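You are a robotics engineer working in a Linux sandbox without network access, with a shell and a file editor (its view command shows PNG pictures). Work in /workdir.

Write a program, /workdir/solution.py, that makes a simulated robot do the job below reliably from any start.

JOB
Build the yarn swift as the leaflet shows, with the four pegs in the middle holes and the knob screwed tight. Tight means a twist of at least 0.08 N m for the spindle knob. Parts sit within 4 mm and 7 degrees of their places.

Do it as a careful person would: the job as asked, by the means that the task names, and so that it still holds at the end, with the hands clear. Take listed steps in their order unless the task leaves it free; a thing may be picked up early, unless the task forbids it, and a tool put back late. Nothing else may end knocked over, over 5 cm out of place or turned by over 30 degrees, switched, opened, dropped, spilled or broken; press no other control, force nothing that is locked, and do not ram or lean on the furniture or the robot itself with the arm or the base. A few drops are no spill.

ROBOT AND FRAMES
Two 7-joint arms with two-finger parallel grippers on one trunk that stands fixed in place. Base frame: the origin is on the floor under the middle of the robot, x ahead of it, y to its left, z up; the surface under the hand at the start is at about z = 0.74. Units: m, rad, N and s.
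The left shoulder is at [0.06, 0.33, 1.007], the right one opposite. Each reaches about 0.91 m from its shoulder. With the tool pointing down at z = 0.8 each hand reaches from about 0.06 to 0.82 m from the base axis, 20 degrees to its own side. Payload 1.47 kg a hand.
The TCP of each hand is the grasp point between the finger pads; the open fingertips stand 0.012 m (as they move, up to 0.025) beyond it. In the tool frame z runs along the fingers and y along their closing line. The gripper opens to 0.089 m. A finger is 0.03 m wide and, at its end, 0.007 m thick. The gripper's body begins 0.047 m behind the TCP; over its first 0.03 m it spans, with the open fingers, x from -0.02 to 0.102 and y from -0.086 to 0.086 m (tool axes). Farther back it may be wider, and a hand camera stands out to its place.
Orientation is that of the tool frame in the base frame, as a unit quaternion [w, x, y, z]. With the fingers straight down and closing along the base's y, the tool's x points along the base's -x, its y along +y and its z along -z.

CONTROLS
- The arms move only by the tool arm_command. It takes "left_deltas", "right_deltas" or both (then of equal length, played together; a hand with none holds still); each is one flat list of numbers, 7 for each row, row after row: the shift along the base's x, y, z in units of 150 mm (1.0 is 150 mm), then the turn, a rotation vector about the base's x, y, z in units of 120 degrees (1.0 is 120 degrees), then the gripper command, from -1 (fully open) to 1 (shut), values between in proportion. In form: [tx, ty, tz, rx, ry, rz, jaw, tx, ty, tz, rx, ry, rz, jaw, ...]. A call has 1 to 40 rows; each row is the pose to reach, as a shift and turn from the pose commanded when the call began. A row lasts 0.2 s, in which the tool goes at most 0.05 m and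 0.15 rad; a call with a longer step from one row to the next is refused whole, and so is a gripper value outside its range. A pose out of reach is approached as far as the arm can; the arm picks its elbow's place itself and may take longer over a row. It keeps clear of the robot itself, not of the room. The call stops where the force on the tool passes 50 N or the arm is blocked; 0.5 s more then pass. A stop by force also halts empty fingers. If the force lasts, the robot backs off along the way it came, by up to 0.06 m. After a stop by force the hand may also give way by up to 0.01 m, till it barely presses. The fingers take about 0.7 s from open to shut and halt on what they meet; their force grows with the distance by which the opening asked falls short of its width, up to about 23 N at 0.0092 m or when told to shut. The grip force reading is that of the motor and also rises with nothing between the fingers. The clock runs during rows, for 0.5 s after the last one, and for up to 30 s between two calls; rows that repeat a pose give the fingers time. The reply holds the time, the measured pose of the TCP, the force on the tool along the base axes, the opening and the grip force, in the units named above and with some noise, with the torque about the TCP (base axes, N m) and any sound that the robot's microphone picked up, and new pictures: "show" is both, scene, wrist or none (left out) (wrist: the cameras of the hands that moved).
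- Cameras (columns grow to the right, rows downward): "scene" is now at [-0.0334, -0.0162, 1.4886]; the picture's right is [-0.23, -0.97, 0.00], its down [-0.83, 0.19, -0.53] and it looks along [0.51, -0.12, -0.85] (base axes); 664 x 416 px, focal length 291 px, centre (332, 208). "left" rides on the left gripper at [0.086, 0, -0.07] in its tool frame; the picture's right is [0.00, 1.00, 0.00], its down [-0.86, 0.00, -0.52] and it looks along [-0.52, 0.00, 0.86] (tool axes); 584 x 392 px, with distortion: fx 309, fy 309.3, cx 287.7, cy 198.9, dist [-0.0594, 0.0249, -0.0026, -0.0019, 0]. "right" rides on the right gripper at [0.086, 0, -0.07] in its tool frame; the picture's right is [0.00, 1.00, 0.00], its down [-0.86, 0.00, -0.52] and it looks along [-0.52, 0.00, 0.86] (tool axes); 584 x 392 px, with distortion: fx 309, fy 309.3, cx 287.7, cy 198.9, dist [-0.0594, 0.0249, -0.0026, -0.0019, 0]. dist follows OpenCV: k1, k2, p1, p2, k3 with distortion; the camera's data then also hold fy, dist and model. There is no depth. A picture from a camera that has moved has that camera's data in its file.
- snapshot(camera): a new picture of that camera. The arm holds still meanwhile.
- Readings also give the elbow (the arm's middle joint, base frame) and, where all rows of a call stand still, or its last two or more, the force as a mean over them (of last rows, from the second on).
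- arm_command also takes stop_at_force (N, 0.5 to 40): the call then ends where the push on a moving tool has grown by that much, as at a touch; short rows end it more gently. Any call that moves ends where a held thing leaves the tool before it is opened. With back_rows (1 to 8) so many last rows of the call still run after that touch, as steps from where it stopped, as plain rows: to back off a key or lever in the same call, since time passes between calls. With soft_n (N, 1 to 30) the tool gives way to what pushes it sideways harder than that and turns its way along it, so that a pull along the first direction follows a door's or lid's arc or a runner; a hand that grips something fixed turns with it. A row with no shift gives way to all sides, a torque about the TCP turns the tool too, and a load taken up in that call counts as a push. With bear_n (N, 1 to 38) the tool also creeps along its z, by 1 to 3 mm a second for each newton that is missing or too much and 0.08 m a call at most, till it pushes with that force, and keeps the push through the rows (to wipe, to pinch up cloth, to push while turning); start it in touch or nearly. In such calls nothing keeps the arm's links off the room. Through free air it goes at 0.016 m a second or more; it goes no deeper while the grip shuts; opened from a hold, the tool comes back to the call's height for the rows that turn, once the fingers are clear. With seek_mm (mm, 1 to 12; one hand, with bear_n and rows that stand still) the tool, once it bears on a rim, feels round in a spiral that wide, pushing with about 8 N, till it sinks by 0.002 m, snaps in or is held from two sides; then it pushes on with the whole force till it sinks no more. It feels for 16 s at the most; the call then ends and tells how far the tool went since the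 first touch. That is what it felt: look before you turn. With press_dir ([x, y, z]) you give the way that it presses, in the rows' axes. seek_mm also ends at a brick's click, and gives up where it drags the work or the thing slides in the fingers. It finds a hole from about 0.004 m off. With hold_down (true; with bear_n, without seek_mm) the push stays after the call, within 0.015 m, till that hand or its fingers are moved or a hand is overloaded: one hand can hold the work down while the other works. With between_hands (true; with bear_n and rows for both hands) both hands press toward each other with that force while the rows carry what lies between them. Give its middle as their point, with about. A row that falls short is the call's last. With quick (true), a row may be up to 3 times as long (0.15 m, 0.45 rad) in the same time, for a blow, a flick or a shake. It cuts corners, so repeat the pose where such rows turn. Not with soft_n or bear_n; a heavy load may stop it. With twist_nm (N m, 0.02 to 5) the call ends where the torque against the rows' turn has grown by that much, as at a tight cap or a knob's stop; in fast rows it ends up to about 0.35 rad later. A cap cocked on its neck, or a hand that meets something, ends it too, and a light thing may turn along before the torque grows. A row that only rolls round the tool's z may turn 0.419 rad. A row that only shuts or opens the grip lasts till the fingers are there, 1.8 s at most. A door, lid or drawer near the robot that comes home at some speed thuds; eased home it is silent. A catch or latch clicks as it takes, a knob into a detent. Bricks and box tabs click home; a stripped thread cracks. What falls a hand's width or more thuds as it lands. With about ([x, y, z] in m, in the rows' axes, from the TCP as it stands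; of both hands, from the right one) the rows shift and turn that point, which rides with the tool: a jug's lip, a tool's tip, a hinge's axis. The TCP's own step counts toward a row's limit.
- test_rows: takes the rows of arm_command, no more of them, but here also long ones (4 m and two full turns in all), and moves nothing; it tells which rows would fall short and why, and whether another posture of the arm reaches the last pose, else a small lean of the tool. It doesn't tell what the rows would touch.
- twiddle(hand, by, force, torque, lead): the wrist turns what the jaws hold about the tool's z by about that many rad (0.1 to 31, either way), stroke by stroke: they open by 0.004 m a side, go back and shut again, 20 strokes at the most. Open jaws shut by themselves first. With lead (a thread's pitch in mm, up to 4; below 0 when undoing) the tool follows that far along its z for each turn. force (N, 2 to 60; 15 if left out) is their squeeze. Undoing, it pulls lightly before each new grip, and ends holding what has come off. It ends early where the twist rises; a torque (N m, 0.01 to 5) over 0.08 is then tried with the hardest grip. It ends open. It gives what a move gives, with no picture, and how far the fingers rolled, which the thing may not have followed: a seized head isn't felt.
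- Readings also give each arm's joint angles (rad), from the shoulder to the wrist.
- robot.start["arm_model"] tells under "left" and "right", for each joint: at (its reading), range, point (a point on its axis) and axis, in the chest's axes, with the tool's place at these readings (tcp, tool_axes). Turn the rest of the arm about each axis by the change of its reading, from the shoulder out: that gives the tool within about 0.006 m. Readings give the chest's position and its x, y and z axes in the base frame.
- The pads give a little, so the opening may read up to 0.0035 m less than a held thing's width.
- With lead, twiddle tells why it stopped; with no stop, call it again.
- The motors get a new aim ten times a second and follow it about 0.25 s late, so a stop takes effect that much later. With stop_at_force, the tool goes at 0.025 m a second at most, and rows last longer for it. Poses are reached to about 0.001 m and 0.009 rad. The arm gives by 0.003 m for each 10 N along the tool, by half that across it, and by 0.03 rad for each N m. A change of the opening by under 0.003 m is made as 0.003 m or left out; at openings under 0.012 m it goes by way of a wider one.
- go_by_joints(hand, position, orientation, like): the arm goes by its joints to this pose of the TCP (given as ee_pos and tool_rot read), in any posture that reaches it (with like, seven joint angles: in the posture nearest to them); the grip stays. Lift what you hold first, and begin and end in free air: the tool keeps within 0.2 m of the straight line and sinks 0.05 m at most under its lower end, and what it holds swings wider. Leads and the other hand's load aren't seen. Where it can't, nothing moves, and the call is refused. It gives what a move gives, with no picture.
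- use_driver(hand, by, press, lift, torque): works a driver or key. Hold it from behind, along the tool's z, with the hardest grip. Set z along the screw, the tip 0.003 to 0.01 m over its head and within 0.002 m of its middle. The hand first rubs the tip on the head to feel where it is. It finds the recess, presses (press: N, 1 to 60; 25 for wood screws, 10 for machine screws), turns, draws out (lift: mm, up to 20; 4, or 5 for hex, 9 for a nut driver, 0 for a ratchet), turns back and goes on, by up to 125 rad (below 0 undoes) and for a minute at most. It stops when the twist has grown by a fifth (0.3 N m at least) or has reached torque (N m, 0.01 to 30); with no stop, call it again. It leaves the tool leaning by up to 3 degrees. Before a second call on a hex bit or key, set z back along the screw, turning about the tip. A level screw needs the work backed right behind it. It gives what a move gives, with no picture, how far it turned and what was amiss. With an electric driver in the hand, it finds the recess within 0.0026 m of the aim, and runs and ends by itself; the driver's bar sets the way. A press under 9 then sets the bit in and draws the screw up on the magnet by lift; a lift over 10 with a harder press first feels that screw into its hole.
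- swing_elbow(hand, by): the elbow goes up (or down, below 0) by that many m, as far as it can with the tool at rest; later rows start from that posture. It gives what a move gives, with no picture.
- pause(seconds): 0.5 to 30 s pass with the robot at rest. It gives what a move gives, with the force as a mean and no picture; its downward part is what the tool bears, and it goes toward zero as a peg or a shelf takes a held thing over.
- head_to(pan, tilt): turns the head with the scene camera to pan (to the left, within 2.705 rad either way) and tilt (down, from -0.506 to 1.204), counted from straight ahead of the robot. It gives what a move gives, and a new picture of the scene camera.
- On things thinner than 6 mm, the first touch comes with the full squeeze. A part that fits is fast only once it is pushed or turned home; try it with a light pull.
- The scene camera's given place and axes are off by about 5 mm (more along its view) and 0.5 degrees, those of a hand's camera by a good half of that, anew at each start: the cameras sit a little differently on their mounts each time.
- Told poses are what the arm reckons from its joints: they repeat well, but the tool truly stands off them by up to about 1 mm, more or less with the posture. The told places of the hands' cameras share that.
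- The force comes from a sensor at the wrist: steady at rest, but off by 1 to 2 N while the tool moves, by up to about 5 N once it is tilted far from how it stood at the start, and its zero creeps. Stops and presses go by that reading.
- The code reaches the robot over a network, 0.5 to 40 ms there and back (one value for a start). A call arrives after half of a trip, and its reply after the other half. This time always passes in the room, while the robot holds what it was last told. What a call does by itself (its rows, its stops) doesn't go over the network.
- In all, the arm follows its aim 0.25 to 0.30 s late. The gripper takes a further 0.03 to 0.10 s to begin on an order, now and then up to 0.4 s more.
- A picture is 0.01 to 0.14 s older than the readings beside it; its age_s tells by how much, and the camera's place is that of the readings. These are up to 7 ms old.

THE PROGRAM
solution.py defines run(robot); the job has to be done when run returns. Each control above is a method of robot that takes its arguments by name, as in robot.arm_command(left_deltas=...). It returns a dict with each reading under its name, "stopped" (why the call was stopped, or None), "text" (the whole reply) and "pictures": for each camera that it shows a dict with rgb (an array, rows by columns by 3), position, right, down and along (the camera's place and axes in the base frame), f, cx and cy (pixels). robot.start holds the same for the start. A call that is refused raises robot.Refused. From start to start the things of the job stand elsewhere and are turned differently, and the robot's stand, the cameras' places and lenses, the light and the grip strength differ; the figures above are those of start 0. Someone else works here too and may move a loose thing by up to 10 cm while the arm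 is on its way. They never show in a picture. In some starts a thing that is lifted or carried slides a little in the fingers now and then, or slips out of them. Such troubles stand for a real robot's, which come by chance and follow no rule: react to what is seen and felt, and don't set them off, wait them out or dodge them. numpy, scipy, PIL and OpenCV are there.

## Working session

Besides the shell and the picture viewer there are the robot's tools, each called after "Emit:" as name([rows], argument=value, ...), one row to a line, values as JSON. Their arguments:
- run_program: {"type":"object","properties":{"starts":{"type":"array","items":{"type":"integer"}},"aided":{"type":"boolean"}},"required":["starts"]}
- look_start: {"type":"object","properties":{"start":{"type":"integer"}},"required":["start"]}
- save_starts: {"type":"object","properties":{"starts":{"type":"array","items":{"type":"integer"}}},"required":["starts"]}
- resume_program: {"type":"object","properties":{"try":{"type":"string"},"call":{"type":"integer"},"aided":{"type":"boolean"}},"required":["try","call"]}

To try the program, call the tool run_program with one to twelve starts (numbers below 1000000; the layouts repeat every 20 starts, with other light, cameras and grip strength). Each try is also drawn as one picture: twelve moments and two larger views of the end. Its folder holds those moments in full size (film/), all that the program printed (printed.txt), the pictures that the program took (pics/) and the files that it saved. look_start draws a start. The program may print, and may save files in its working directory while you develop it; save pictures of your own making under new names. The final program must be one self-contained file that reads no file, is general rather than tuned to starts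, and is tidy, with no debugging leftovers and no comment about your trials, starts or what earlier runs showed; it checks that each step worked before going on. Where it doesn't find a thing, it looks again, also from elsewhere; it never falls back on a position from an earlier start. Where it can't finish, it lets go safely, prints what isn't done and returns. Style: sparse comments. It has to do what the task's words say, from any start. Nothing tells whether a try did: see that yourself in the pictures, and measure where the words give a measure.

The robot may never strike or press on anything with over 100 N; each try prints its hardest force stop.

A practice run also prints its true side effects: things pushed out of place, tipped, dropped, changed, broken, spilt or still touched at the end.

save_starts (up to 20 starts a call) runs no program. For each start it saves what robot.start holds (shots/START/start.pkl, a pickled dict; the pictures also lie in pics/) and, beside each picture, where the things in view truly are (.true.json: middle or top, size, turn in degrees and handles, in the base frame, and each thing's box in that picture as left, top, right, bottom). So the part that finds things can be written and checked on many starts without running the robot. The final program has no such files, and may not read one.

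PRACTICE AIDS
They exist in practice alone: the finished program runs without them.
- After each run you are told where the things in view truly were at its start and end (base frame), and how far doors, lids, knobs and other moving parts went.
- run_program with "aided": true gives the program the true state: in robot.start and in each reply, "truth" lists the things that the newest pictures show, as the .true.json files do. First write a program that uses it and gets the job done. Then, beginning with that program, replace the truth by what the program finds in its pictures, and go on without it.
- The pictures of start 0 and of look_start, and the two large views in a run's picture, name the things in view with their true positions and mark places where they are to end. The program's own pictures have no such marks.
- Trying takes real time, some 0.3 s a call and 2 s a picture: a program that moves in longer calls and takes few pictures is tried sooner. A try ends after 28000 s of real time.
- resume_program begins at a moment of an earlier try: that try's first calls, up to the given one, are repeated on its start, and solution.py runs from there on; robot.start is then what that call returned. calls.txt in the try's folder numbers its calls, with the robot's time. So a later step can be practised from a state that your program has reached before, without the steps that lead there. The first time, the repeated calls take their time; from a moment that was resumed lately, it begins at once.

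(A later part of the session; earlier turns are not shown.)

```bash
cd /workdir && cat src/g_scene.py
```

```text
# ---------------------------------------------------------------- what is where

# height of the underside above the table, and turn from the spindle foot
SEATS = {'spindle foot': (0.0, 0.0), 'cross foot': (0.0, np.pi / 2), 'ring': (0.018, 0.0),
         'lower arm': (0.038, 0.0), 'upper arm': (0.038, np.pi / 2), 'knob': (0.055, 0.0)}
FEET, ARMS = ('spindle foot', 'cross foot'), ('lower arm', 'upper arm')
BARS = FEET + ARMS
# how far a fit may shift and turn things
LYING = (0.004, 0.004, 0.001, 0.003, 0.003, 0.03)
LEANING = (0.004, 0.004, 0.0015, 0.015, 0.015, 0.03)
SEATED = (0.002, 0.002, 0.003, 0.02, 0.02, 0.03)
REACHED = (0.001, 0.001, 0.0005, 0.002, 0.002, 0.01)
UNSURE = (0.006, 0.006, 0.006, 0.01, 0.01, 0.01)
FALLEN = (0.01, 0.01, 0.01, 0.15, 0.15, 0.15)
LEVEL = (0.01, 0.01, 0.01, 0.005, 0.005, 0.15)
SPINNING = (0.0004, 0.0004, 0.0002, 0.001, 0.001, 0.05)
LAP_PLAY = (0.0002, 0.0002, 0.0001, 0.001, 0.001, 0.012)
FINE, WIDE = (9, 6, 4, 2.5, 2, 2), (14, 9, 6, 4, 2.5, 2, 2)


def log(*words):
    pass


def seat_on(foot, name):
    height, turned = SEATS[name]
    return foot @ flat(0, 0, height, turned)


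def peg_seats(lower, upper):
    return [arm @ pose([s * MIDDLE_HOLE, 0, ARM[2] - TENON]) for arm in (lower, upper) for s in (-1, 1)]


def rack_seats(holder):
    sides = (-HOLDER_PITCH / 2, HOLDER_PITCH / 2)
    return [holder @ pose([x, y, HOLDER[2] - TENON]) for x in sides for y in sides]


def at_seat(body, seat):
    """The knob counts while it is still high on its thread."""
    miss = inverse(seat) @ body.T
    log('seated', body.name, miss[:3, 3] * 1000, np.degrees(lean_of(miss)), np.degrees(wrap(yaw_of(miss), np.pi)))
    askew = miss[2, 2] < np.cos(0.09) or body.name in BARS and abs(wrap(yaw_of(miss), np.pi)) > 0.09
    return np.hypot(*miss[:2, 3]) < 0.003 and -0.004 < miss[2, 3] < 0.003 + THREAD * (body.name == 'knob') and not askew


def nearest_turn(T, like, period):
    """T, turned about its own z by whole periods to come nearest to another pose."""
    miss = yaw_of(like) - yaw_of(T)
    return T @ flat(0, 0, 0, miss - wrap(miss, period))


def settle(bodies):
    """Sets bodies whose first about rests on the bare table exactly so; tells whether it does."""
    lead = bodies[0]
    T = on_table(lead.T)
    if lead.T[2, 2] < -0.85:
        T = upturned(lead.name, T)
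    elif not lead.upright:
        T = on_side(lead.name, flat(*lead.middle[:2], TABLE, np.arctan2(lead.T[1, 2], lead.T[0, 2])))
    level = np.linalg.norm(T[:3, 2] - lead.T[:3, 2]) < max(0.03, 0.0055 / LOOKS[lead.name][1])
    resting = level and abs(T[2, 3] - lead.T[2, 3]) < 0.004
    if resting:
        carry(bodies, T @ inverse(lead.T))
    return resting


class Scene:
    """The parts and their poses, kept up to date from pictures."""

    def __init__(self):
        self.parts = {name: part(name, flat(0.45, 0, TABLE)) for name in (*SEATS, 'holder')}
        self.pegs = [part('peg', T) for T in rack_seats(self.parts['holder'].T)]
        self.racked, self.built = list(self.pegs), []
        self.lost = [*self.parts.values(), *self.pegs]
        self.seen, self.room = set(), None

    def bodies(self, *without):
        return [body for body in [*self.parts.values(), *self.pegs] if body not in without and body not in self.lost]

    def company(self, body):
        """The bodies that go where this one goes."""
        if body in self.built:
            return list(self.built)
        if body in self.racked or body.name == 'holder':
            return [self.parts['holder'], *self.racked]
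        return [body]

    def is_loose(self, body):
        return body not in [*self.built, *self.racked, self.parts['holder']]

    def is_hidden(self, view, body):
        return len(view.edges(body, self.bodies(*self.company(body)))[0]) < 0.4 * len(view.edges(body, [])[0])

    def lose(self, body):
        self.lost += [other for other in self.company(body) if other not in self.lost]

    def put(self, body, T):
        bodies = self.company(body)
        carry(bodies, T @ inverse(body.T))
        self.lost = [other for other in self.lost if other not in bodies]

    def seat(self, name):
        T = seat_on(self.parts['spindle foot'].T, name)
        if name == 'upper arm':
            T = flat(*T[:3, 3], yaw_of(self.parts['lower arm'].T) + np.pi / 2)
        return T

    def holes(self):
        return peg_seats(*(self.parts[name].T for name in ARMS))

    def vacant(self):
        planted = [peg for peg in self.pegs if peg in self.built]
        return [k for k, T in enumerate(self.holes()) if all(apart(T, peg.T) > 0.01 for peg in planted)]

    def seats(self, body):
        """Where a loose part can go in the swift as it now stands."""
        names = [*SEATS, 'peg']
        earlier = names[:names.index(body.name)]
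        if not earlier or any(self.parts[name] not in self.built for name in earlier):
            return []
        return [self.holes()[k] for k in self.vacant()] if body.name == 'peg' else [self.seat(body.name)]

    def rack_room(self, body):
        """Where a peg that was taken from the holder may have dropped back into it."""
        seats = rack_seats(self.parts['holder'].T) if body.name == 'peg' else []
        return [T for T in seats if all(apart(T, peg.T) > 0.01 for peg in self.racked)]

    def survey(self, view):
        """First guesses for all parts from a picture of the head camera."""
        for notched, plain in (FEET, ARMS):
            pair = [part(plain, T) for score, T in candidates(view, plain, count=2) if score > 0.7]
            for body in pair:
                fit([view], [Group([body], LYING)], reaches=(3, 2, 2))
            pair.sort(key=lambda body: -notch_shows(view, body))
            names = (plain,) if len(pair) == 1 and notch_shows(view, pair[0]) < 0.02 else (notched, plain)
            for name, body in zip(names, pair):
                self.put(self.parts[name], on_table(body.T))
        for name, least in (('holder', 0.5), ('ring', 0.6), ('knob', 0.6)):
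            for score, T in candidates(view, name, self.bodies(), count=1):
                if score > least:
                    self.put(self.parts[name], T)

    def track(self, view, bodies, spread=LYING, starts=None, reaches=FINE, least=0.65, frame=None, joints=()):
        """Fits bodies that move as one, but for their joints; they stay put unless the picture bears a fit out."""
        before = [body.T for body in bodies]
        others, best = self.bodies(*bodies), (0.0, before)
        spread = spread if view.mount.sure else np.maximum(spread, UNSURE)
        for start in [before[0]] if starts is None else starts:
            for body, T in zip(bodies, before):
                body.T = start @ inverse(before[0]) @ T
            fit([view], [Group(bodies, spread, frame), *(Group(*joint) for joint in joints)], others, reaches)
            best = max(best, (agreement(view, bodies, others), [body.T for body in bodies]), key=lambda pair: pair[0])
            if best[0] > 0.92 and bodies[0].name not in ROUND:
                break
        log('track', view, bodies, others, best)
        for body, T in zip(bodies, best[1] if best[0] >= least else before):
            body.T = T
        return best[0] if best[0] >= least else 0.0

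    def guesses(self, view, body, near, z=TABLE, period=np.pi):
        """Spots where the picture shows the part's colour and outline, and no other known part is."""
        others = self.bodies(*self.company(body))
        found = candidates(view, body.name, (), near, 0.2, z) if body.upright and body.name != 'peg' else []
        spots = [nearest_turn(T, body.T, np.pi / 2 if body.name == 'holder' else period) for _, T in found
                 if not any(np.linalg.norm(T[:3, 3] - other.T[:3, 3]) < 0.015 for other in others)]
        return [T @ pose([along, 0, 0]) for along in ((0, 0.012, -0.012) if body.name in BARS else (0,)) for T in spots]

    def spot(self, view, body, near=None):
        """Finds a part in a picture: where it was, else by its colour and outline nearby. Tells how well it fits."""
        if body in self.built:
            return self.spot_swift(view, near)
        bodies = self.company(body)
        lead, spread = bodies[0], LYING if settle(bodies) else LEANING
        if lead.name == 'peg':
            starts = [lead.T @ pose(UP * z) for z in (0, 0.003, -0.003, 0.006, -0.006)]
            score = self.track(view, bodies, spread, starts, (6, 3, 2, 2), 0.55)
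        else:
            score = self.track(view, bodies, spread, least=0.75)
        if not score:
            starts = self.guesses(view, lead, lead.middle if near is None else near)
            score = self.track(view, bodies, spread, [lead.T] + starts, WIDE)
        if not score or not right_way_round(view, lead):
            return 0.0
        self.put(lead, lead.T if view.mount.sure else on_table(lead.T))
        if view.mount.sure:
            self.seen.add(lead)
        return score

    def leads(self, paint):
        """Patches of a part's colour on the table, with their places; those on other things come last."""
        found = [(ends, paint.view.sight(ends, TABLE + 0.01).mean(0)) for ends in paint.patches()]
        found = [(ends, place) for ends, place in found if self.room.is_table(place)]
        return sorted(found, key=lambda lead: self.room.is_taken(lead[1]))

    def seek(self, views, body, near):
        """Finds a lost part, which may also be at a seat, lie on its side, or lean on other things."""
        if not self.is_loose(body) or not views[-1].mount.sure:
            return self.spot(views[-1], body, near)
        others, best = self.bodies(body), (0.0, body.T)
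        homes = [(T, self.built) for T in self.seats(body)] + [(T, self.racked) for T in self.rack_room(body)]
        paints = [Paint(view, body.name, others) for view in views]
        starts = [shifted(body.T, (views[0].T[:3, 3] - body.middle) * k) for k in (0, 0.04, -0.04, 0.08, -0.08)]
        starts += [seat for seat, _ in homes]
        for k, (ends, _) in enumerate(self.leads(paints[-1])[:6]):
            ranked = sorted(rests(views[-1], body.name, ends),
                            key=lambda T: -sum(paint.likeness(T) for paint in paints))
            starts += ranked[:4 if k > 1 else 36 if body.name in SQUAT else 8]
        for body.T in starts:
            fit(views, [Group([body], LEVEL if body.name in SQUAT else FALLEN)], others, WIDE)
            edges = np.mean([agreement(view, [body], others) for view in views])
            colour = min(paint.likeness(body.T) for paint in paints)
            log('rest', edges, colour, body.T[:3, 3] * 1000, body.T[:3, 2])
            shows = (edges > 0.75 and colour > 0.25
                     or min(edges, colour) > 0.5 and edges + colour > 0.6 + 0.4 * len(views))
            foreign, lowest = self.room.is_taken(body.middle), apply(body.T, underside(body))[:, 2].min() - TABLE
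            likely = -0.015 < lowest < 0.075 and not (foreign and body.name == 'peg')
            if shows and likely and all(right_way_round(view, body) for view in views):
                best = max(best, (edges + colour - 0.5 * foreign, body.T), key=lambda pair: pair[0])
        score, body.T = best
        log('sought', len(views), score, body.T[:3, 3] * 1000, body.T[:3, 2])
        if score:
            settle([body])
            self.put(body, body.T)
            for seat, company in homes if len(views) > 1 else ():
                if at_seat(body, seat):
                    company.append(body)
        return score

    def joints(self, bodies):
        """What can turn within the swift: each bar a little in its lap joint, and the arms on the spindle."""
        pegs = [body for body in bodies if body.name == 'peg']
        bars = [[bar] + [peg for peg in pegs if bar.name in ARMS and abs(apply(inverse(bar.T), peg.T[:3, 3])[1]) < 0.02]
                for bar in bodies if bar.name in BARS]
        top = [body for body in bodies if body.name in ARMS] + pegs
        return [(bar, LAP_PLAY) for bar in bars] + [(top, SPINNING)] * (0 < len(top) < len(bodies))

    def spot_swift(self, view, near=None):
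        """Finds what is built; its arms may have turned on the feet."""
        settle(self.built)
        top = [body for body in self.built if body.name in (*ARMS, 'peg')]
        base = [body for body in self.built if body not in top]
        if not self.track(view, self.built, least=0.75, joints=self.joints(self.built)):
            seen, rest = (top, base) if top else (base, [])
            lead, before, joints = seen[0], seen[0].T, self.joints(seen)
            starts = [before @ flat(0, 0, 0, a) for a in (0, -0.08, 0.08, -0.16, 0.16, -0.27, -0.4, -0.55, 0.3, 0.5)]
            found = self.track(view, seen, starts=starts, reaches=WIDE, least=0.65, joints=joints)
            if not found:
                period = np.pi / sum(body.name in BARS for body in seen)
                starts = self.guesses(view, lead, before[:3, 3] if near is None else near, before[2, 3], period)
                found = self.track(view, seen, starts=[before] + starts, reaches=WIDE, least=0.6, joints=joints)
            if not found:
                return False
            if rest:
                carry(rest, pose(lead.T[:3, 3] - before[:3, 3]))
                turned = yaw_of(lead.T) - yaw_of(before)
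                starts = [rest[0].T @ flat(0, 0, 0, a) for a in (turned, 0, turned / 2, turned - 0.12, turned + 0.12)]
                carry(rest, starts[0] @ inverse(rest[0].T))
                self.lost = [body for body in self.lost if body not in self.built]
                self.track(view, rest, SPINNING, starts, least=0.55, joints=self.joints(rest))
        self.put(self.built[0], self.built[0].T)
        return True

    def glance(self, view, *without):
        """Brings the loose parts that a picture shows up to date; a lying peg that doesn't show has rolled off."""
        for body in self.bodies(*self.built, *self.racked, *without):
            if view.inside(view.project(body.middle), 30) and not self.spot(view, body) and body.name == 'peg':
                if Paint(view, 'peg', self.bodies(body)).open[tuple(np.int32(view.project(body.middle))[::-1])]:
                    self.lose(body)

    def spot_load(self, view, hand):
        """Fits the held part, which may have slid down and swung between the pads."""
        body = hand.held
        pads = downward(*apply(hand.T, [0, 0, finger_reach(hand.opening) - 0.008]), yaw_of(hand.T))
        before = body.T = view.told @ hand.taken
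        score = self.track(view, [body], (0.0007, 0.001, 0.0005, 0.012, 0.008, 0.008), least=0.45, frame=pads)
        shifted_by = np.linalg.norm(((body.T - before)[:3, 3] @ pads[:3, :3])[::2])
        if score < 0.72 or shifted_by > 0.0012:
            # a peg held from above hangs straight, and its dark top shows too little to tell a swing from a slide
            hanging = body.name == 'peg' and hand.hold[2, 2] < -0.87
            swings, play = ((0,), 0.004) if hanging else ((0, 0.1, -0.1, 0.22, -0.22), 0.06)
            starts = [pads @ pose([0, 0, z], turn([0, swing, 0])) @ inverse(pads) @ before
                      for swing in swings for z in (0, 0.004, 0.008)]
            least = max(score - 0.03 if shifted_by > 0.0012 else score + 0.1, 0.6)
            slid = self.track(view, [body], (0.0004, 0.001, 0.003, 0.012, play, 0.008), starts, WIDE, least, pads)
            if slid:
                score, hand.taken = slid, inverse(view.told) @ body.T
        hand.hold = inverse(hand.T) @ body.T
        log('hold', body.name, score, hand.hold[:3, 3] * 1000, np.degrees(turn_vector((inverse(before) @ body.T)[:3, :3])), shifted_by * 1000)
        return score

    def seated(self, view, body, seat):
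        """Whether the picture shows the part at its seat."""
        return self.track(view, [body], SEATED, least=0.55) and at_seat(body, seat)
```

```bash
cd /workdir && cat src/h_plan.py
```

```text
# ---------------------------------------------------------------- planning

# width between the fingers, and how high on the part the fingertips are set
GRIPS = {'spindle foot': (0.036, 0.003), 'cross foot': (0.036, 0.003), 'lower arm': (0.030, 0.003),
         'upper arm': (0.030, 0.003), 'ring': (0.046, 0.004), 'knob': (0.030, 0.005), 'peg': (0.015, 0.058)}
# for a part on its side: cost, place along it, and tilt of the tool
LYING_GRIPS = {'ring': ((0, 0, 0), (0, 0, 1.0)), 'knob': ((0, 0, 0), (0, 0, 1.0)),
               'peg': ((0, 0.005, 0), (0, 0.017, 1.0), (0.3, 0.017, 0.85), (0.3, 0.033, 0), (0.5, -0.018, 0))}
JAW_PLAY = 0.014
Plan = namedtuple('Plan', 'cost hand hold grasp goal place')


def holds(body):
    """Ways to hold a part as it now rests: (cost, the part's pose in the tool frame)."""
    name = body.name
    width, height = GRIPS[name]

    def tool(x, z, yaw=0.0, tilt=0.0):
        return downward(x, 0, z, yaw) @ tilted(tilt) @ pose([0, 0, -finger_reach(width)])

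    if name in BARS:
        return [(cost + 0.5 * (side < 0), inverse(tool(side * x * np.cos(yaw), height, yaw)))
                for x, cost in ((0.039, 0.0), (0.062, 0.8), (0.09, 1.5)) for side in (1, -1) for yaw in (0, np.pi)]
    if body.upright:
        leans = (0.0, 0.25, 0.5) if name == 'peg' else (0.0,)
        return [(lean * 2, inverse(tool(0, height, tilt=-lean))) for lean in leans]
    lifts = (0.0, 0.0025) if body.middle[2] > TABLE + ROUND[name][1] + 0.003 else (0.0,)
    lying = on_side(name, np.eye(4))
    return [(cost + 600 * lift, inverse(tool(x, 0.003 + lift + 0.015 * np.sin(tilt), yaw, tilt)) @ lying)
            for cost, x, tilt in LYING_GRIPS[name] for yaw in (0, np.pi) for lift in lifts]


def spins(T, name):
    """The poses that are the same as T for this part; if it leans or lies, only those that keep the jaws level."""
    count = 2 if name in BARS else 24
    if name in ROUND and lean_of(T) > 0.1:
        T, count = T @ flat(0, 0, 0, np.arctan2(-T[2, 1], -T[2, 0])), 1 + (abs(T[2, 2]) > 0.85)
    return [T @ flat(0, 0, 0, 2 * np.pi * k / count) for k in range(count)]


def least_along(field, x, y, yaw, half):
    """The least value of a map along each of many lines."""
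    t = np.linspace(-half, half, 15)[:, None]
    return field[cell_of(np.dstack([x + t * np.cos(yaw), y + t * np.sin(yaw)]))].min(0)


class Planner:
    def __init__(self, scene, hands):
        self.scene, self.hands = scene, hands

    def gap(self, hand, poses, opening):
        """The least distance of the gripper and its load from everything, over these poses."""
        points = gripper_points(opening)
        if hand.held:
            points = np.vstack([points, apply(hand.hold, underside(hand.held))])
        points = np.vstack([apply(T, points) for T in poses])
        return min(self.scene.room.gaps(points, self.scene.bodies(hand.held)).min(), points[:, 2].min() - TABLE)

    def route(self, hand, target):
        """The clearance and the corners of the best way; loads are carried low, empty hands go high."""
        lowest = min(hand.T[2, 3], target[2, 3], 1.1)
        leaning = max(lean_of(hand.T), lean_of(target)) > 0.35
        heights = np.arange(lowest, 1.11, 0.015)
        ways = [(z, back, plumb) for back in (0.0, 0.1, 0.2) for plumb in {False, leaning} for z in heights]
        if not hand.held and apart(hand.T, target) > 0.03:
            ways.sort(key=lambda way: max(TABLE + 0.17 - way[0], 0))
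        routes = []
        for z, back, plumb in ways:
            stops = [at_height(T, max(z, T[2, 3])) for T in (hand.T, target)]
            if back or plumb:
                via = [downward(*T[:3, 3], yaw_of(T)) if plumb else T for T in stops]
                stops[1:1] = [shifted(T, [np.clip(0.3 - T[0, 3], -back, 0), 0, 0]) for T in via]
            poses = stops[:1] + [T for a, b in zip(stops, stops[1:]) for T in hand.line(a, b, 0.012)]
            slack = min(hand.slack(T) for T in poses) - min(0, hand.slack(hand.T), hand.slack(target))
            routes.append((min(self.gap(hand, poses, hand.opening), 0.025 + 3 * slack), stops))
            if routes[-1][0] >= 0.02:
                break
        return max(routes, key=lambda route: route[0])

    def viewpoint(self, hands, place, yaw=None, height=0.19):
        """A hand, and a pose from which its camera sees a place well."""
        options = []
        for hand, turned, lean, ahead, higher in product(hands, np.arange(16) * np.pi / 8 + (yaw or 0), (0.0, 0.3),
                                                         (0.0, 0.04, -0.04, -0.1), (0.0, 0.035)):
            T = downward(*place[:2], TABLE + height + higher, turned) @ tilted(lean) @ pose([ahead, 0, 0])
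            wish = abs(hand.wrist(T)) * 0.02 if yaw is None else abs(wrap(turned - yaw)) * 0.2
            cost = wish + lean + abs(ahead) + 3 * higher - 10 * min(hand.slack(T), 0.02) + 0.1 * apart(T, hand.T)
            options.append((cost, hand, T))
        for _, hand, T in sorted(options, key=lambda option: option[0]):
            if hand.slack(T) > 0 and self.gap(hand, [T], 0.089) > 0.025:
                return hand, T
        return None

    def rate(self, hand, poses, body):
        """The cost of each tool pose for holding a part."""
        outline = gripper_points(GRIPS[body.name][0] + JAW_PLAY)
        points = np.array([apply(T, outline) for T in poses])
        gaps = self.scene.room.gaps(points, self.scene.bodies(body)).min(1)
        slack = np.array([min(hand.slack(T), hand.slack(shifted(T, UP * 0.09))) for T in poses])
        cost = (30 * np.maximum(0.02 - gaps, 0) + 150 * np.maximum(0.008 - gaps, 0) + 12 * np.maximum(0.05 - slack, 0)
                + 0.03 * np.abs([hand.wrist(T) for T in poses]))
        return np.where((gaps > 0.002) & (slack > 0) & (points[..., 2].min(1) > TABLE), cost, np.inf)

    def is_free(self, body, goal, support):
        return self.scene.room.gaps(apply(goal, underside(body)), self.scene.bodies(body, *support)).min() > 0.004

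    def grasps(self, body):
        """The ways to take a part up, as (cost, hand, the tool's pose, hold); none if something lies over it."""
        points, sky = apply(body.T, underside(body)), body.middle + 10 * UP
        for other in self.scene.bodies(*self.scene.company(body)):
            back = inverse(other.T)
            covered = other.shape.hides(apply(back, points), apply(back, sky), -0.002)
            if other.middle[2] > body.middle[2] and covered.any():
                return []
        starts, found = [body.T] if body.name in BARS else spins(body.T, body.name), []
        for hand, (cost, hold) in product(self.hands, holds(body)):
            poses = [T @ inverse(hold) for T in starts]
            costs = cost + self.rate(hand, poses, body) + [0.3 * hand.repeats(T) for T in poses]
            found.append((costs.min(), hand, poses[costs.argmin()], hold))
        return sorted((grasp for grasp in found if np.isfinite(grasp[0])), key=lambda grasp: grasp[0])

    def transfer(self, body, goals, support=()):
        """The best plan for taking a part to one of the goals, or None."""
        free = [(k, T) for k, goal in enumerate(goals) if self.is_free(body, goal, support)
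                for T in spins(goal, body.name)]
        best = None
        for cost, hand, grasp, hold in self.grasps(body) if free else ():
            if best and cost >= best.cost:
                break
            costs = cost + self.rate(hand, [T @ inverse(hold) for _, T in free], body)
            if costs.min() < (best.cost if best else np.inf):
                k, place = free[costs.argmin()]
                place = place @ inverse(grasp @ hold) @ body.T
                best = Plan(costs.min(), hand, inverse(grasp) @ body.T, grasp, k, place)
        return best

    def goals(self, body):
        """Where a loose part has to go next; a ring or knob that has fallen over is first stood up."""
        return self.scene.seats(body) if body.upright or body.name == 'peg' else self.clearings(body, 10)

    def cost(self, body, goals, support=()):
        plan = self.transfer(body, goals, support)
        return plan.cost if plan else 20

    def rehearse(self, site, aside):
        """Goes through the whole job in thought; gives its cost, and the moves that come before the building."""
        scene, foot = self.scene, self.scene.parts['spindle foot']
        before = [(body, body.T) for body in scene.bodies()]
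        total, moves, placed = 0.0, [], [foot]
        for body in aside:
            plan = self.transfer(body, self.clearings(body, 3, site))
            total += plan.cost if plan else np.inf
            if plan:
                body.T = plan.place
                moves.append((body, plan.place))
        if site is not foot.T:
            total += self.cost(foot, [site])
            foot.T = site
            moves.append((foot, site))
        steps = [(scene.parts[name], seat_on(site, name)) for name in list(SEATS)[1:]]
        for body, goal in steps + list(zip(scene.pegs, peg_seats(*(seat_on(site, name) for name in ARMS)))):
            total += self.cost(body, [goal], placed)
            body.T = goal
            placed.append(body)
        for body, T in before:
            body.T = T
        return total, moves

    def sites(self):
        """Places to build at, as (cost for being cramped, pose of the spindle foot, loose parts to set aside first)."""
        scene, room = self.scene, self.scene.room
        foot, loose = scene.parts['spindle foot'], [scene.parts[name] for name in list(SEATS)[1:]]
        x, y, yaw = (np.r_[now, a.ravel()] for now, a in zip((*foot.T[:2, 3], yaw_of(foot.T)), np.meshgrid(
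            np.arange(0.25, 0.68, 0.01), np.arange(-0.3, 0.35, 0.01), np.arange(0, np.pi, np.pi / 18))))

        def along(field, half, turns):
            return np.min([np.ones(len(x))] + [least_along(field, x, y, yaw + a, half) for a in turns], 0)

        # a loose part is in the way only of the bars that are laid before it
        feet_gaps, arm_gaps = {}, {}
        for body in loose:
            field, earlier = room.gap_map([body]), list(SEATS)[:list(SEATS).index(body.name)]
            feet_gaps[body] = along(field, 0.1, [SEATS[name][1] for name in FEET if name in earlier])
            arm_gaps[body] = along(field, 0.15, [SEATS[name][1] for name in ARMS if name in earlier])
        fixed = scene.bodies(foot, *loose)
        low, tall, both = np.minimum(room.gap_map(fixed), room.to_edge), room.gap_map(fixed, 0.038), (0, np.pi / 2)
        feet_gaps[foot], arm_gaps[foot] = along(low, 0.1, both), along(tall, 0.15, both)
        creep = along(tall, 0.15, [a - b for a in both for b in (0.2, 0.4)]) - 0.018
        sweep = tall[cell_of(np.stack([x, y], 1))] - 0.16
        left, right = (np.hypot(x - hand.shoulder[0], y - hand.shoulder[1]) for hand in self.hands)
        basic = (25 * np.maximum(0.025 - creep, 0) + 5 * np.maximum(0.02 - sweep, 0)
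                 + 10 * np.maximum(left - 0.58, 0) + 10 * np.maximum(right - 0.52, 0)
                 + 0.3 * np.hypot(x - x[0], y - y[0]) + 0.7 * (np.arange(len(x)) > 0))
        sites = []
        for aside in (choice for count in range(4) for choice in combinations(loose, count)):
            feet, arms = (np.min([gaps[body] for body in gaps if body not in aside], 0) - 0.02
                          for gaps in (feet_gaps, arm_gaps))
            moving = sum(0.8 + 0.5 * (body.name in BARS) for body in aside)
            cost = basic + 40 * np.maximum(0.035 - feet, 0) + 25 * np.maximum(0.04 - arms, 0) + moving
            cost[np.minimum(feet, arms) < 0.008] = np.inf
            for _ in range(5):
                k = cost.argmin()
                sites.append((cost[k], flat(x[k], y[k], TABLE, yaw[k]) if k else foot.T, aside))
                cost[(np.hypot(x - x[k], y - y[k]) < 0.025) & (np.abs(wrap(yaw - yaw[k], np.pi)) < 0.3)] = np.inf
        return sorted((site for site in sites if np.isfinite(site[0])), key=lambda site: site[0])

    def preparations(self):
        """The moves, as (part, pose), that leave the spindle foot at a good place with room round it."""
        options = [(np.inf, [])]
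        for count, (cost, site, aside) in enumerate(self.sites()[:30]):
            best = cheapest(options)[0]
            if cost + 1.5 > best or count > 7 and best < 20:
                break
            total, moves = self.rehearse(site, aside)
            options.append((cost + total, moves))
            log('site', site[:2, 3] * 1000, np.degrees(yaw_of(site)), [b.name for b in aside], len(moves), cost, cost + total)
        return cheapest(options)[1]

    def clearings(self, body, count, site=None, lying=False):
        """Poses at so many spots on the open table, near to the part and out of the way of a swift at the site."""
        scene = self.scene
        site = scene.parts['spindle foot'].T if site is None else site
        x, y, yaw = (a.ravel() for a in np.meshgrid(
            np.arange(0.2, 0.7, 0.02), np.arange(-0.4, 0.5, 0.02), np.arange(0, np.pi, np.pi / 12)))
        swift = [] if body.name == 'spindle foot' else [part(name, seat_on(site, name)) for name in ARMS]
        field = np.minimum(scene.room.gap_map(scene.bodies(body) + swift), scene.room.to_edge + 0.02)
        if body.name == 'peg':
            field = np.minimum(field, np.hypot(GRID_X - site[0, 3], GRID_Y - site[1, 3]) - 0.16)
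        _, length, width, _ = LOOKS[body.name]
        gap = least_along(field, x, y, yaw, (length - width) / 2 * (body.name in BARS)) - GRIPS[body.name][0] / 2
        cost = (30 * np.maximum((0.045 if body.upright else 0.09) - gap, 0)
                + np.hypot(x - body.T[0, 3], y - body.T[1, 3]) + np.hypot(x - site[0, 3], y - site[1, 3]))
        to_edge = least_along(scene.room.to_edge, x, y, yaw, length / 2)
        cost[(gap < 0.01) | (to_edge < (0.06 if lying else 0.01))] = np.inf
        spots = []
        while len(spots) < count and np.isfinite(cost[k := cost.argmin()]):
            spots.append(flat(x[k], y[k], TABLE, yaw[k]))
            cost[np.hypot(x - x[k], y - y[k]) < 0.04] = np.inf
        if lying:
            return [on_side(body.name, spot @ flat(0, 0, 0, a * np.pi / 4)) for spot in spots for a in range(8)]
        return spots

    def unloading(self, hand):
        """Where the hand, pointing down, can put its load on the table, or None."""
        body, options = hand.held, [(np.inf, None)]
        outline = np.vstack([gripper_points(hand.opening), apply(hand.hold, underside(body))])
        middle = apply(inverse(hand.T), body.middle)
        for spot, yaw in product(self.clearings(body, 12), np.arange(8) * np.pi / 4):
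            T = spot @ downward(0, 0, outline[:, 2].max() + 0.001, yaw) @ pose([-middle[0], -middle[1], 0])
            if self.is_free(body, T @ hand.hold, ()):
                cost = self.rate(hand, [T], body)[0] + apart(T, hand.T) + 0.5 * abs(np.sin(yaw))
                options.append((cost, T @ hand.hold))
        return cheapest(options)[1]

    def handle(self, moved, motion):
        """The best (cost, hand, bar, hold) for moving bodies of the swift by one of their bars."""
        bars = [body for body in moved if body.name in BARS]
        ways = [(cost, hand, bar, hold) for hand in self.hands for bar in bars for cost, hold in holds(bar)]
        costs = np.zeros(len(ways))
        for step in (motion, inverse(motion)):
            costs += [0.2 * cost + self.rate(hand, [bar.T @ inverse(hold)], bar)[0] for cost, hand, bar, hold in ways]
            carry(moved, step)
        return costs.min(), *ways[costs.argmin()][1:]

    def slides(self, body):
        """Shifts of the swift that take it away from a part and meet nothing else."""
        scene, room = self.scene, self.scene.room
        bars = [apply(bar.T, underside(bar)) for bar in scene.built if bar.name in BARS]
        own, others = apply(body.T, underside(body)), scene.bodies(body, *scene.built)
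        near, now = room.gaps(own, scene.built).min(), room.gaps(np.vstack(bars), others).min()
        for length, angle in product((0.025, 0.05, 0.08), np.arange(12) * np.pi / 6) if near < 0.06 else ():
            shifts = np.outer([0.25, 0.5, 0.75, 1], turn(UP * angle)[:, 0] * length)[:, None]
            if (room.gaps(own - shifts, scene.built).min() > min(near - 0.002, 0.005)
                    and room.gaps(np.vstack(bars) + shifts, others).min() > min(now - 0.001, 0.008)
                    and room.to_edge[cell_of(np.vstack(bars[:2]) + shifts)].min() > 0.005):
                yield shifts[-1, 0]

    def hindrance(self, body):
        """The cost of taking a part to its goal: over 20 if it can only be taken up, and 40 if not even that."""
        plan = self.transfer(body, self.goals(body), self.scene.built)
        return plan.cost if plan else min([40] + [20 + grasp[0] for grasp in self.grasps(body)])

    def way_clearing(self, body):
        """What to move where so that a part can be taken to its goal: itself, another loose part, or the swift."""
        scene, options = self.scene, [(self.hindrance(body) - 1, None, None)]
        moves = [(other, T) for other in filter(scene.is_loose, scene.bodies())
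                 for T in self.clearings(other, 6 if other is body else 3, lying=not other.upright)]
        moves += [(scene.built[0], shifted(scene.built[0].T, shift)) for shift in self.slides(body)]
        for other, T in moves:
            before = other.T
            if other in scene.built:
                first = 1 + 10 * apart(T, before) + self.handle(scene.built, T @ inverse(before))[0]
            else:
                first = self.cost(other, [T])
            if first < min(cheapest(options)[0], 20):
                scene.put(other, T)
                options.append((first + self.hindrance(body), other, T))
                scene.put(other, before)
        return cheapest(options)[1:]
```

```bash
cd /workdir && sed -n 1,290p src/i_job.py
```

```text
# ---------------------------------------------------------------- the job

PITCH, PRESS, TIGHT, STROKE = 0.00125, 9.0, 0.08, 1.9


class Trouble(Exception):
    """A step didn't go as planned and has to be looked at anew."""


class Job:
    def __init__(self, robot):
        self.robot = robot
        self.hands = [Hand(robot, side) for side in ('left', 'right')]
        self.scene = Scene()
        self.planner = Planner(self.scene, self.hands)
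        self.head, self.sought = Mount(), []
        self.mapped = self.tight = self.checked = False

    # ------------------------------------------------------------ moving about

    def wake(self):
        """Draws both hands back from the start, before anything is known of the table."""
        for hand in self.hands:
            back = np.array([0.34, hand.sign * max(0.36, abs(hand.T[1, 3]) - 0.15), 1.05]) - hand.T[:3, 3]
            count = int(np.linalg.norm(back) / 0.04) + 1
            hand.follow([shifted(hand.T, back * k / count) for k in range(1, count + 1)])
            hand.straighten(hand.rest)

    def travel(self, hand, target):
        """Up, across and down to the target, with the other hand out of the way."""
        if target is not hand.rest:
            self.park(self.hands[hand is self.hands[0]])
        gap, stops = self.planner.route(hand, target)
        if gap < 0.003 and target is not hand.rest:
            raise Trouble(f'no free way for the {hand.side} arm')
        poses = hand.line(hand.T, stops[0], 0.025) if stops[0][2, 3] > hand.T[2, 3] + 0.001 else []
        for a, b in zip(stops, stops[1:]):
            poses += poses[-1:] + hand.line(a, b, 0.035)
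        if stops[-1][2, 3] > target[2, 3] + 0.001:
            poses += poses[-1:] + hand.line(stops[-1], target, 0.02)
        stopped = hand.follow(poses + poses[-1:])
        self.check_hold(hand)
        if stopped or np.abs(hand.T - target).max() > 0.04 or np.linalg.norm(hand.T[:3, 3] - target[:3, 3]) > 0.008:
            if not stopped and target is not hand.rest:
                hand.missed.append(target)
            raise Trouble(f"the {hand.side} arm didn't get there")

    def park(self, hand):
        if apart(hand.T, hand.rest) > 0.02:
            self.travel(hand, hand.rest)
        if not hand.held and hand.twisted():
            hand.straighten(hand.rest)

    # ------------------------------------------------------------ looking

    def overview(self):
        for hand in self.hands if self.scene.room else ():
            self.park(hand)
        return View(self.robot.head_to(pan=0.0, tilt=1.0)['pictures']['scene'], self.head)

    def map_room(self):
        """Maps the free space anew, with the head camera set true by the parts whose places are known."""
        view, bodies = self.overview(), self.scene.bodies()
        set_true(view, bodies)
        log('head', self.head.T[:3, 3] * 1000, np.degrees(turn_vector(self.head.T[:3, :3])))
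        self.scene.room, self.mapped = Room(view, bodies), True

    def look_at(self, place, hands=None, yaw=None, height=0.19):
        found = self.planner.viewpoint(hands or self.hands, place, yaw, height)
        if not found:
            raise Trouble('no hand can look there')
        self.travel(*found)
        return found[0].look()

    def see(self, body):
        """Looks at a part that ought to lie on the table; tells whether it is where it was thought to be."""
        self.scene.seen.add(body)
        before, view = body.T, self.look_at(body.middle)
        if not self.scene.spot(view, body):
            self.scene.lose(body)
            raise Trouble(f'the {body.name} is not where it was')
        self.scene.glance(view, body)
        return apart(before, body.T) < 0.012

    def survey(self):
        self.wake()
        view = self.overview()
        self.scene.survey(view)
        self.scene.room = Room(view, self.scene.bodies())

    def calibrate(self, hand):
        """Fits the camera's true place on the hand from views of one bar from several sides."""
        scene = self.scene
        bars = [scene.parts[name] for name in BARS[1:] if scene.parts[name] not in scene.lost]
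        if not bars:
            return self.find(scene.parts['cross foot'])
        body = min(bars, key=lambda bar: abs(apart(bar.T, pose(hand.shoulder)) - 0.4) + 0.1 * (bar.name in FEET))
        views, places = [], []
        for wrist, height in ((-1.9, 0.19), (-0.3, 0.15), (1.5, 0.17)):
            views.append(self.look_at(body.T[:3, 3], [hand], hand.bearing(body.T) + np.pi + wrist, height))
            if not scene.spot(views[-1], body):
                scene.lose(body)
                raise Trouble(f'the {body.name} is not where it was')
            places.append(body.T[:3, 3])
        body.T = pose(np.mean(places, 0), body.T[:3, :3])
        fit(views, [Group([body], (0.004, 0.004, 0, 0, 0, 0.03))], scene.bodies(body),
            reaches=(20, 16, 12, 8, 6, 4, 2.5, 2, 2), with_mount=True)
        scores = [agreement(view, [body], scene.bodies(body)) for view in views]
        log('cal', hand.mount.T[:3, 3] * 1000, np.degrees(turn_vector(hand.mount.T[:3, :3])), np.array(scores))
        if min(scores) < 0.65:
            hand.mount.T, body.T = np.eye(4), pose(places[-1], body.T[:3, :3])
            raise Trouble(f"the {hand.side} camera's views don't agree")
        hand.mount.sure = True
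        for view in views:
            scene.glance(view)

    def find(self, body):
        """Looks for a part: where it was last, where the head camera suspects it, round the swift, then all over."""
        scene = self.scene
        lead = scene.company(body)[0]
        self.sought.append(body)

        def looks():
            yield lead.middle, None
            leads = [place for _, place in scene.leads(Paint(self.overview(), lead.name, scene.bodies()))]
            yield from product(leads[:2], (None, np.pi / 2))
            for corner in np.arange(1, 8, 2) * np.pi / 4 if scene.built else ():
                T = scene.built[0].T @ flat(0, 0, 0, corner)
                yield apply(T, [-0.05, 0, 0]), yaw_of(T)
            yield from product(leads[2:6] + scene.room.tour(), (None, np.pi / 2))

        for place, yaw in looks():
            with suppress(Trouble):
                if self.examine(lead, place, yaw):
                    self.sought.remove(body)
                    self.mapped = False
                    return
        scene.lose(lead)
        raise Trouble(f"the {lead.name} can't be found")

    def examine(self, body, place, yaw):
        """Looks for a lost part round a place; a loose one has to show from a second side too."""
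        scene, views = self.scene, []
        for height in (0.24, 0.19 if body.name in BARS else 0.15):
            view = self.look_at(place, yaw=yaw, height=height)
            views.append(view)
            scene.lose(body)
            scene.glance(view)
            if scene.built and body not in scene.built and view.inside(view.project(scene.built[0].middle), 60):
                scene.spot_swift(view)
            if not scene.seek(views, body, place):
                return False
            if not scene.is_loose(body) or not view.mount.sure:
                break
            hand = next(hand for hand in self.hands if hand.view is view)
            place, yaw = body.middle, yaw_of(hand.T) - np.copysign(1.4, hand.wrist(hand.T))
        return True

    # ------------------------------------------------------------ handling

    def check_hold(self, hand):
        body = hand.held
        if body and hand.opening < GRIPS[body.name][0] - 0.006:
            hand.held = None
            self.scene.lose(body)
            raise Trouble(f'the {body.name} slipped out of the fingers')

    def reach_for(self, hand, body, hold):
        """Sets the open fingers round a part, looking on the way; False if it has to be planned anew."""
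        scene = self.scene
        hand.grip(GRIPS[body.name][0] + JAW_PLAY)
        grasp = body.T @ inverse(hold)
        heights = [z for z in (0.16, 0.12, 0.09) if hand.slack(shifted(grasp, UP * z)) > 0.005]
        for height in heights[:1] + [0.05]:
            planned = body.T
            self.travel(hand, shifted(grasp, UP * height))
            view = hand.look()
            if not scene.spot(view, body):
                if height < 0.1 and heights:
                    return False
                scene.lose(body)
                raise Trouble(f'the {body.name} is not where it was')
            if height > 0.1:
                scene.glance(view, *scene.company(body))
            if apart(planned, body.T) > 0.006 or np.abs(planned - body.T).max() > 0.08:
                return False
            grasp = body.T @ inverse(hold)
        if self.planner.rate(hand, [grasp], body)[0] == np.inf:
            return False
        hand.move(at_height(grasp, hand.T[2, 3]), shifted(grasp, UP * 0.035), step=0.015, rest=0)
        if hand.move(grasp, step=0.004, stop_at_force=4):
            scene.lose(body)
            raise Trouble(f'the fingers met something at the {body.name}')
        view = hand.look()
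        return scene.is_hidden(view, body) or bool(scene.track(view, scene.company(body), REACHED, least=0.5))

    def pick(self, body, goals):
        """Takes a part up so that it can be put at one of the goals."""
        scene = self.scene
        for _ in range(5):
            plan = self.planner.transfer(body, goals, scene.built)
            if not plan:
                raise Trouble(f'no way to take the {body.name}')
            hand = plan.hand
            hand.tried.append(plan.grasp)
            log('plan', body.name, plan.cost, hand.side, plan.grasp[:3, 3], yaw_of(plan.grasp), lean_of(plan.grasp))
            if hand.twisted():
                self.park(hand)
            if self.reach_for(hand, body, plan.hold):
                break
        else:
            scene.lose(body)
            raise Trouble(f"can't get at the {body.name}")
        hand.grip(0)
        if abs(hand.opening - GRIPS[body.name][0] + 0.001) > 0.004:
            scene.lose(body)
            raise Trouble(f"the fingers didn't shut on the {body.name}")
        hand.held, hand.hold = body, inverse(hand.T) @ body.T
        hand.hold[1, 3] = plan.hold[1, 3]
        hand.taken = inverse(hand.view.told) @ hand.T @ hand.hold
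        if body in scene.racked:
            scene.racked.remove(body)
        hand.move(shifted(hand.T, UP * 0.025), step=0.005)
        self.check_hold(hand)
        scene.spot_load(hand.look(), hand)
        return plan

    def release(self, hand):
        """Opens the fingers a little and draws them up."""
        body, hand.held = hand.held, None
        if hand.jaw == 1:
            hand.grip((GRIPS[body.name][0] if body else hand.opening) + JAW_PLAY)
        hand.move(shifted(hand.T, UP * 0.035), step=0.007, rest=0)

    def set_down(self, hand, goal):
        """Puts the held part on the table."""
        self.travel(hand, shifted(goal @ inverse(hand.hold), UP * 0.03))
        self.scene.spot_load(hand.look(), hand)
        target = goal @ inverse(hand.hold)
        hand.move(at_height(target, hand.T[2, 3]), shifted(target, UP * 0.02), step=0.006, rest=0)
        hand.move(shifted(target, -UP * 0.005), step=0.002, rest=0, stop_at_force=3)
        self.check_hold(hand)
        self.release(hand)

    def move_over(self, body, goals):
        """Takes a loose part to another place on the table."""
        plan = self.pick(body, goals)
        self.set_down(plan.hand, plan.place)
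        self.see(body)

    def choose(self, bodies):
        """The first of the parts that can be taken to its goal; None if something was moved to make way for one."""
        scene = self.scene
        for body in bodies:
            if self.planner.hindrance(body) < 20:
                return body
            other, goal = self.planner.way_clearing(body)
            log('make way', other and other.name, goal if goal is None else goal[:3, 3])
            if other in scene.built:
                self.steer(scene.built, [pose((goal - other.T)[:3, 3] * t) for t in np.arange(1, 17) / 16])
                return scene.lose(body)
            if other:
                return self.move_over(other, [goal])
        scene.lose(bodies[0])
        raise Trouble(f'no way to take the {bodies[0].name}')

    def steer(self, moved, motions):
        """Takes the swift by a bar and moves it, or only its arms, level through these motions."""
        cost, hand, bar, hold = self.planner.handle(moved, motions[-1])
        if np.isinf(cost) or not self.reach_for(hand, bar, hold):
            raise Trouble("can't get hold of the swift")
        hand.grip(0)
        start = hand.T
        hand.follow([motion @ start for motion in motions], stop_at_force=8)
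        carry(moved, on_table(hand.T) @ inverse(on_table(start)))
        self.release(hand)

    def line_up(self, hand, goal, support, height):
        """Brings the held part to a height over its seat, seeing both at once; gives the tool's pose at the seat."""
        scene = self.scene
        for _ in range(5):
            view = hand.look()
            self.check_hold(hand)
            if not scene.spot_load(view, hand):
                raise Trouble(f"the {hand.held.name} can't be made out between the fingers")
            if not scene.spot(view, support):
                self.travel(hand, at_height(hand.T, max(hand.T[2, 3], TABLE + 0.2)))
                if not scene.spot(hand.look(), support):
                    scene.lose(support)
```

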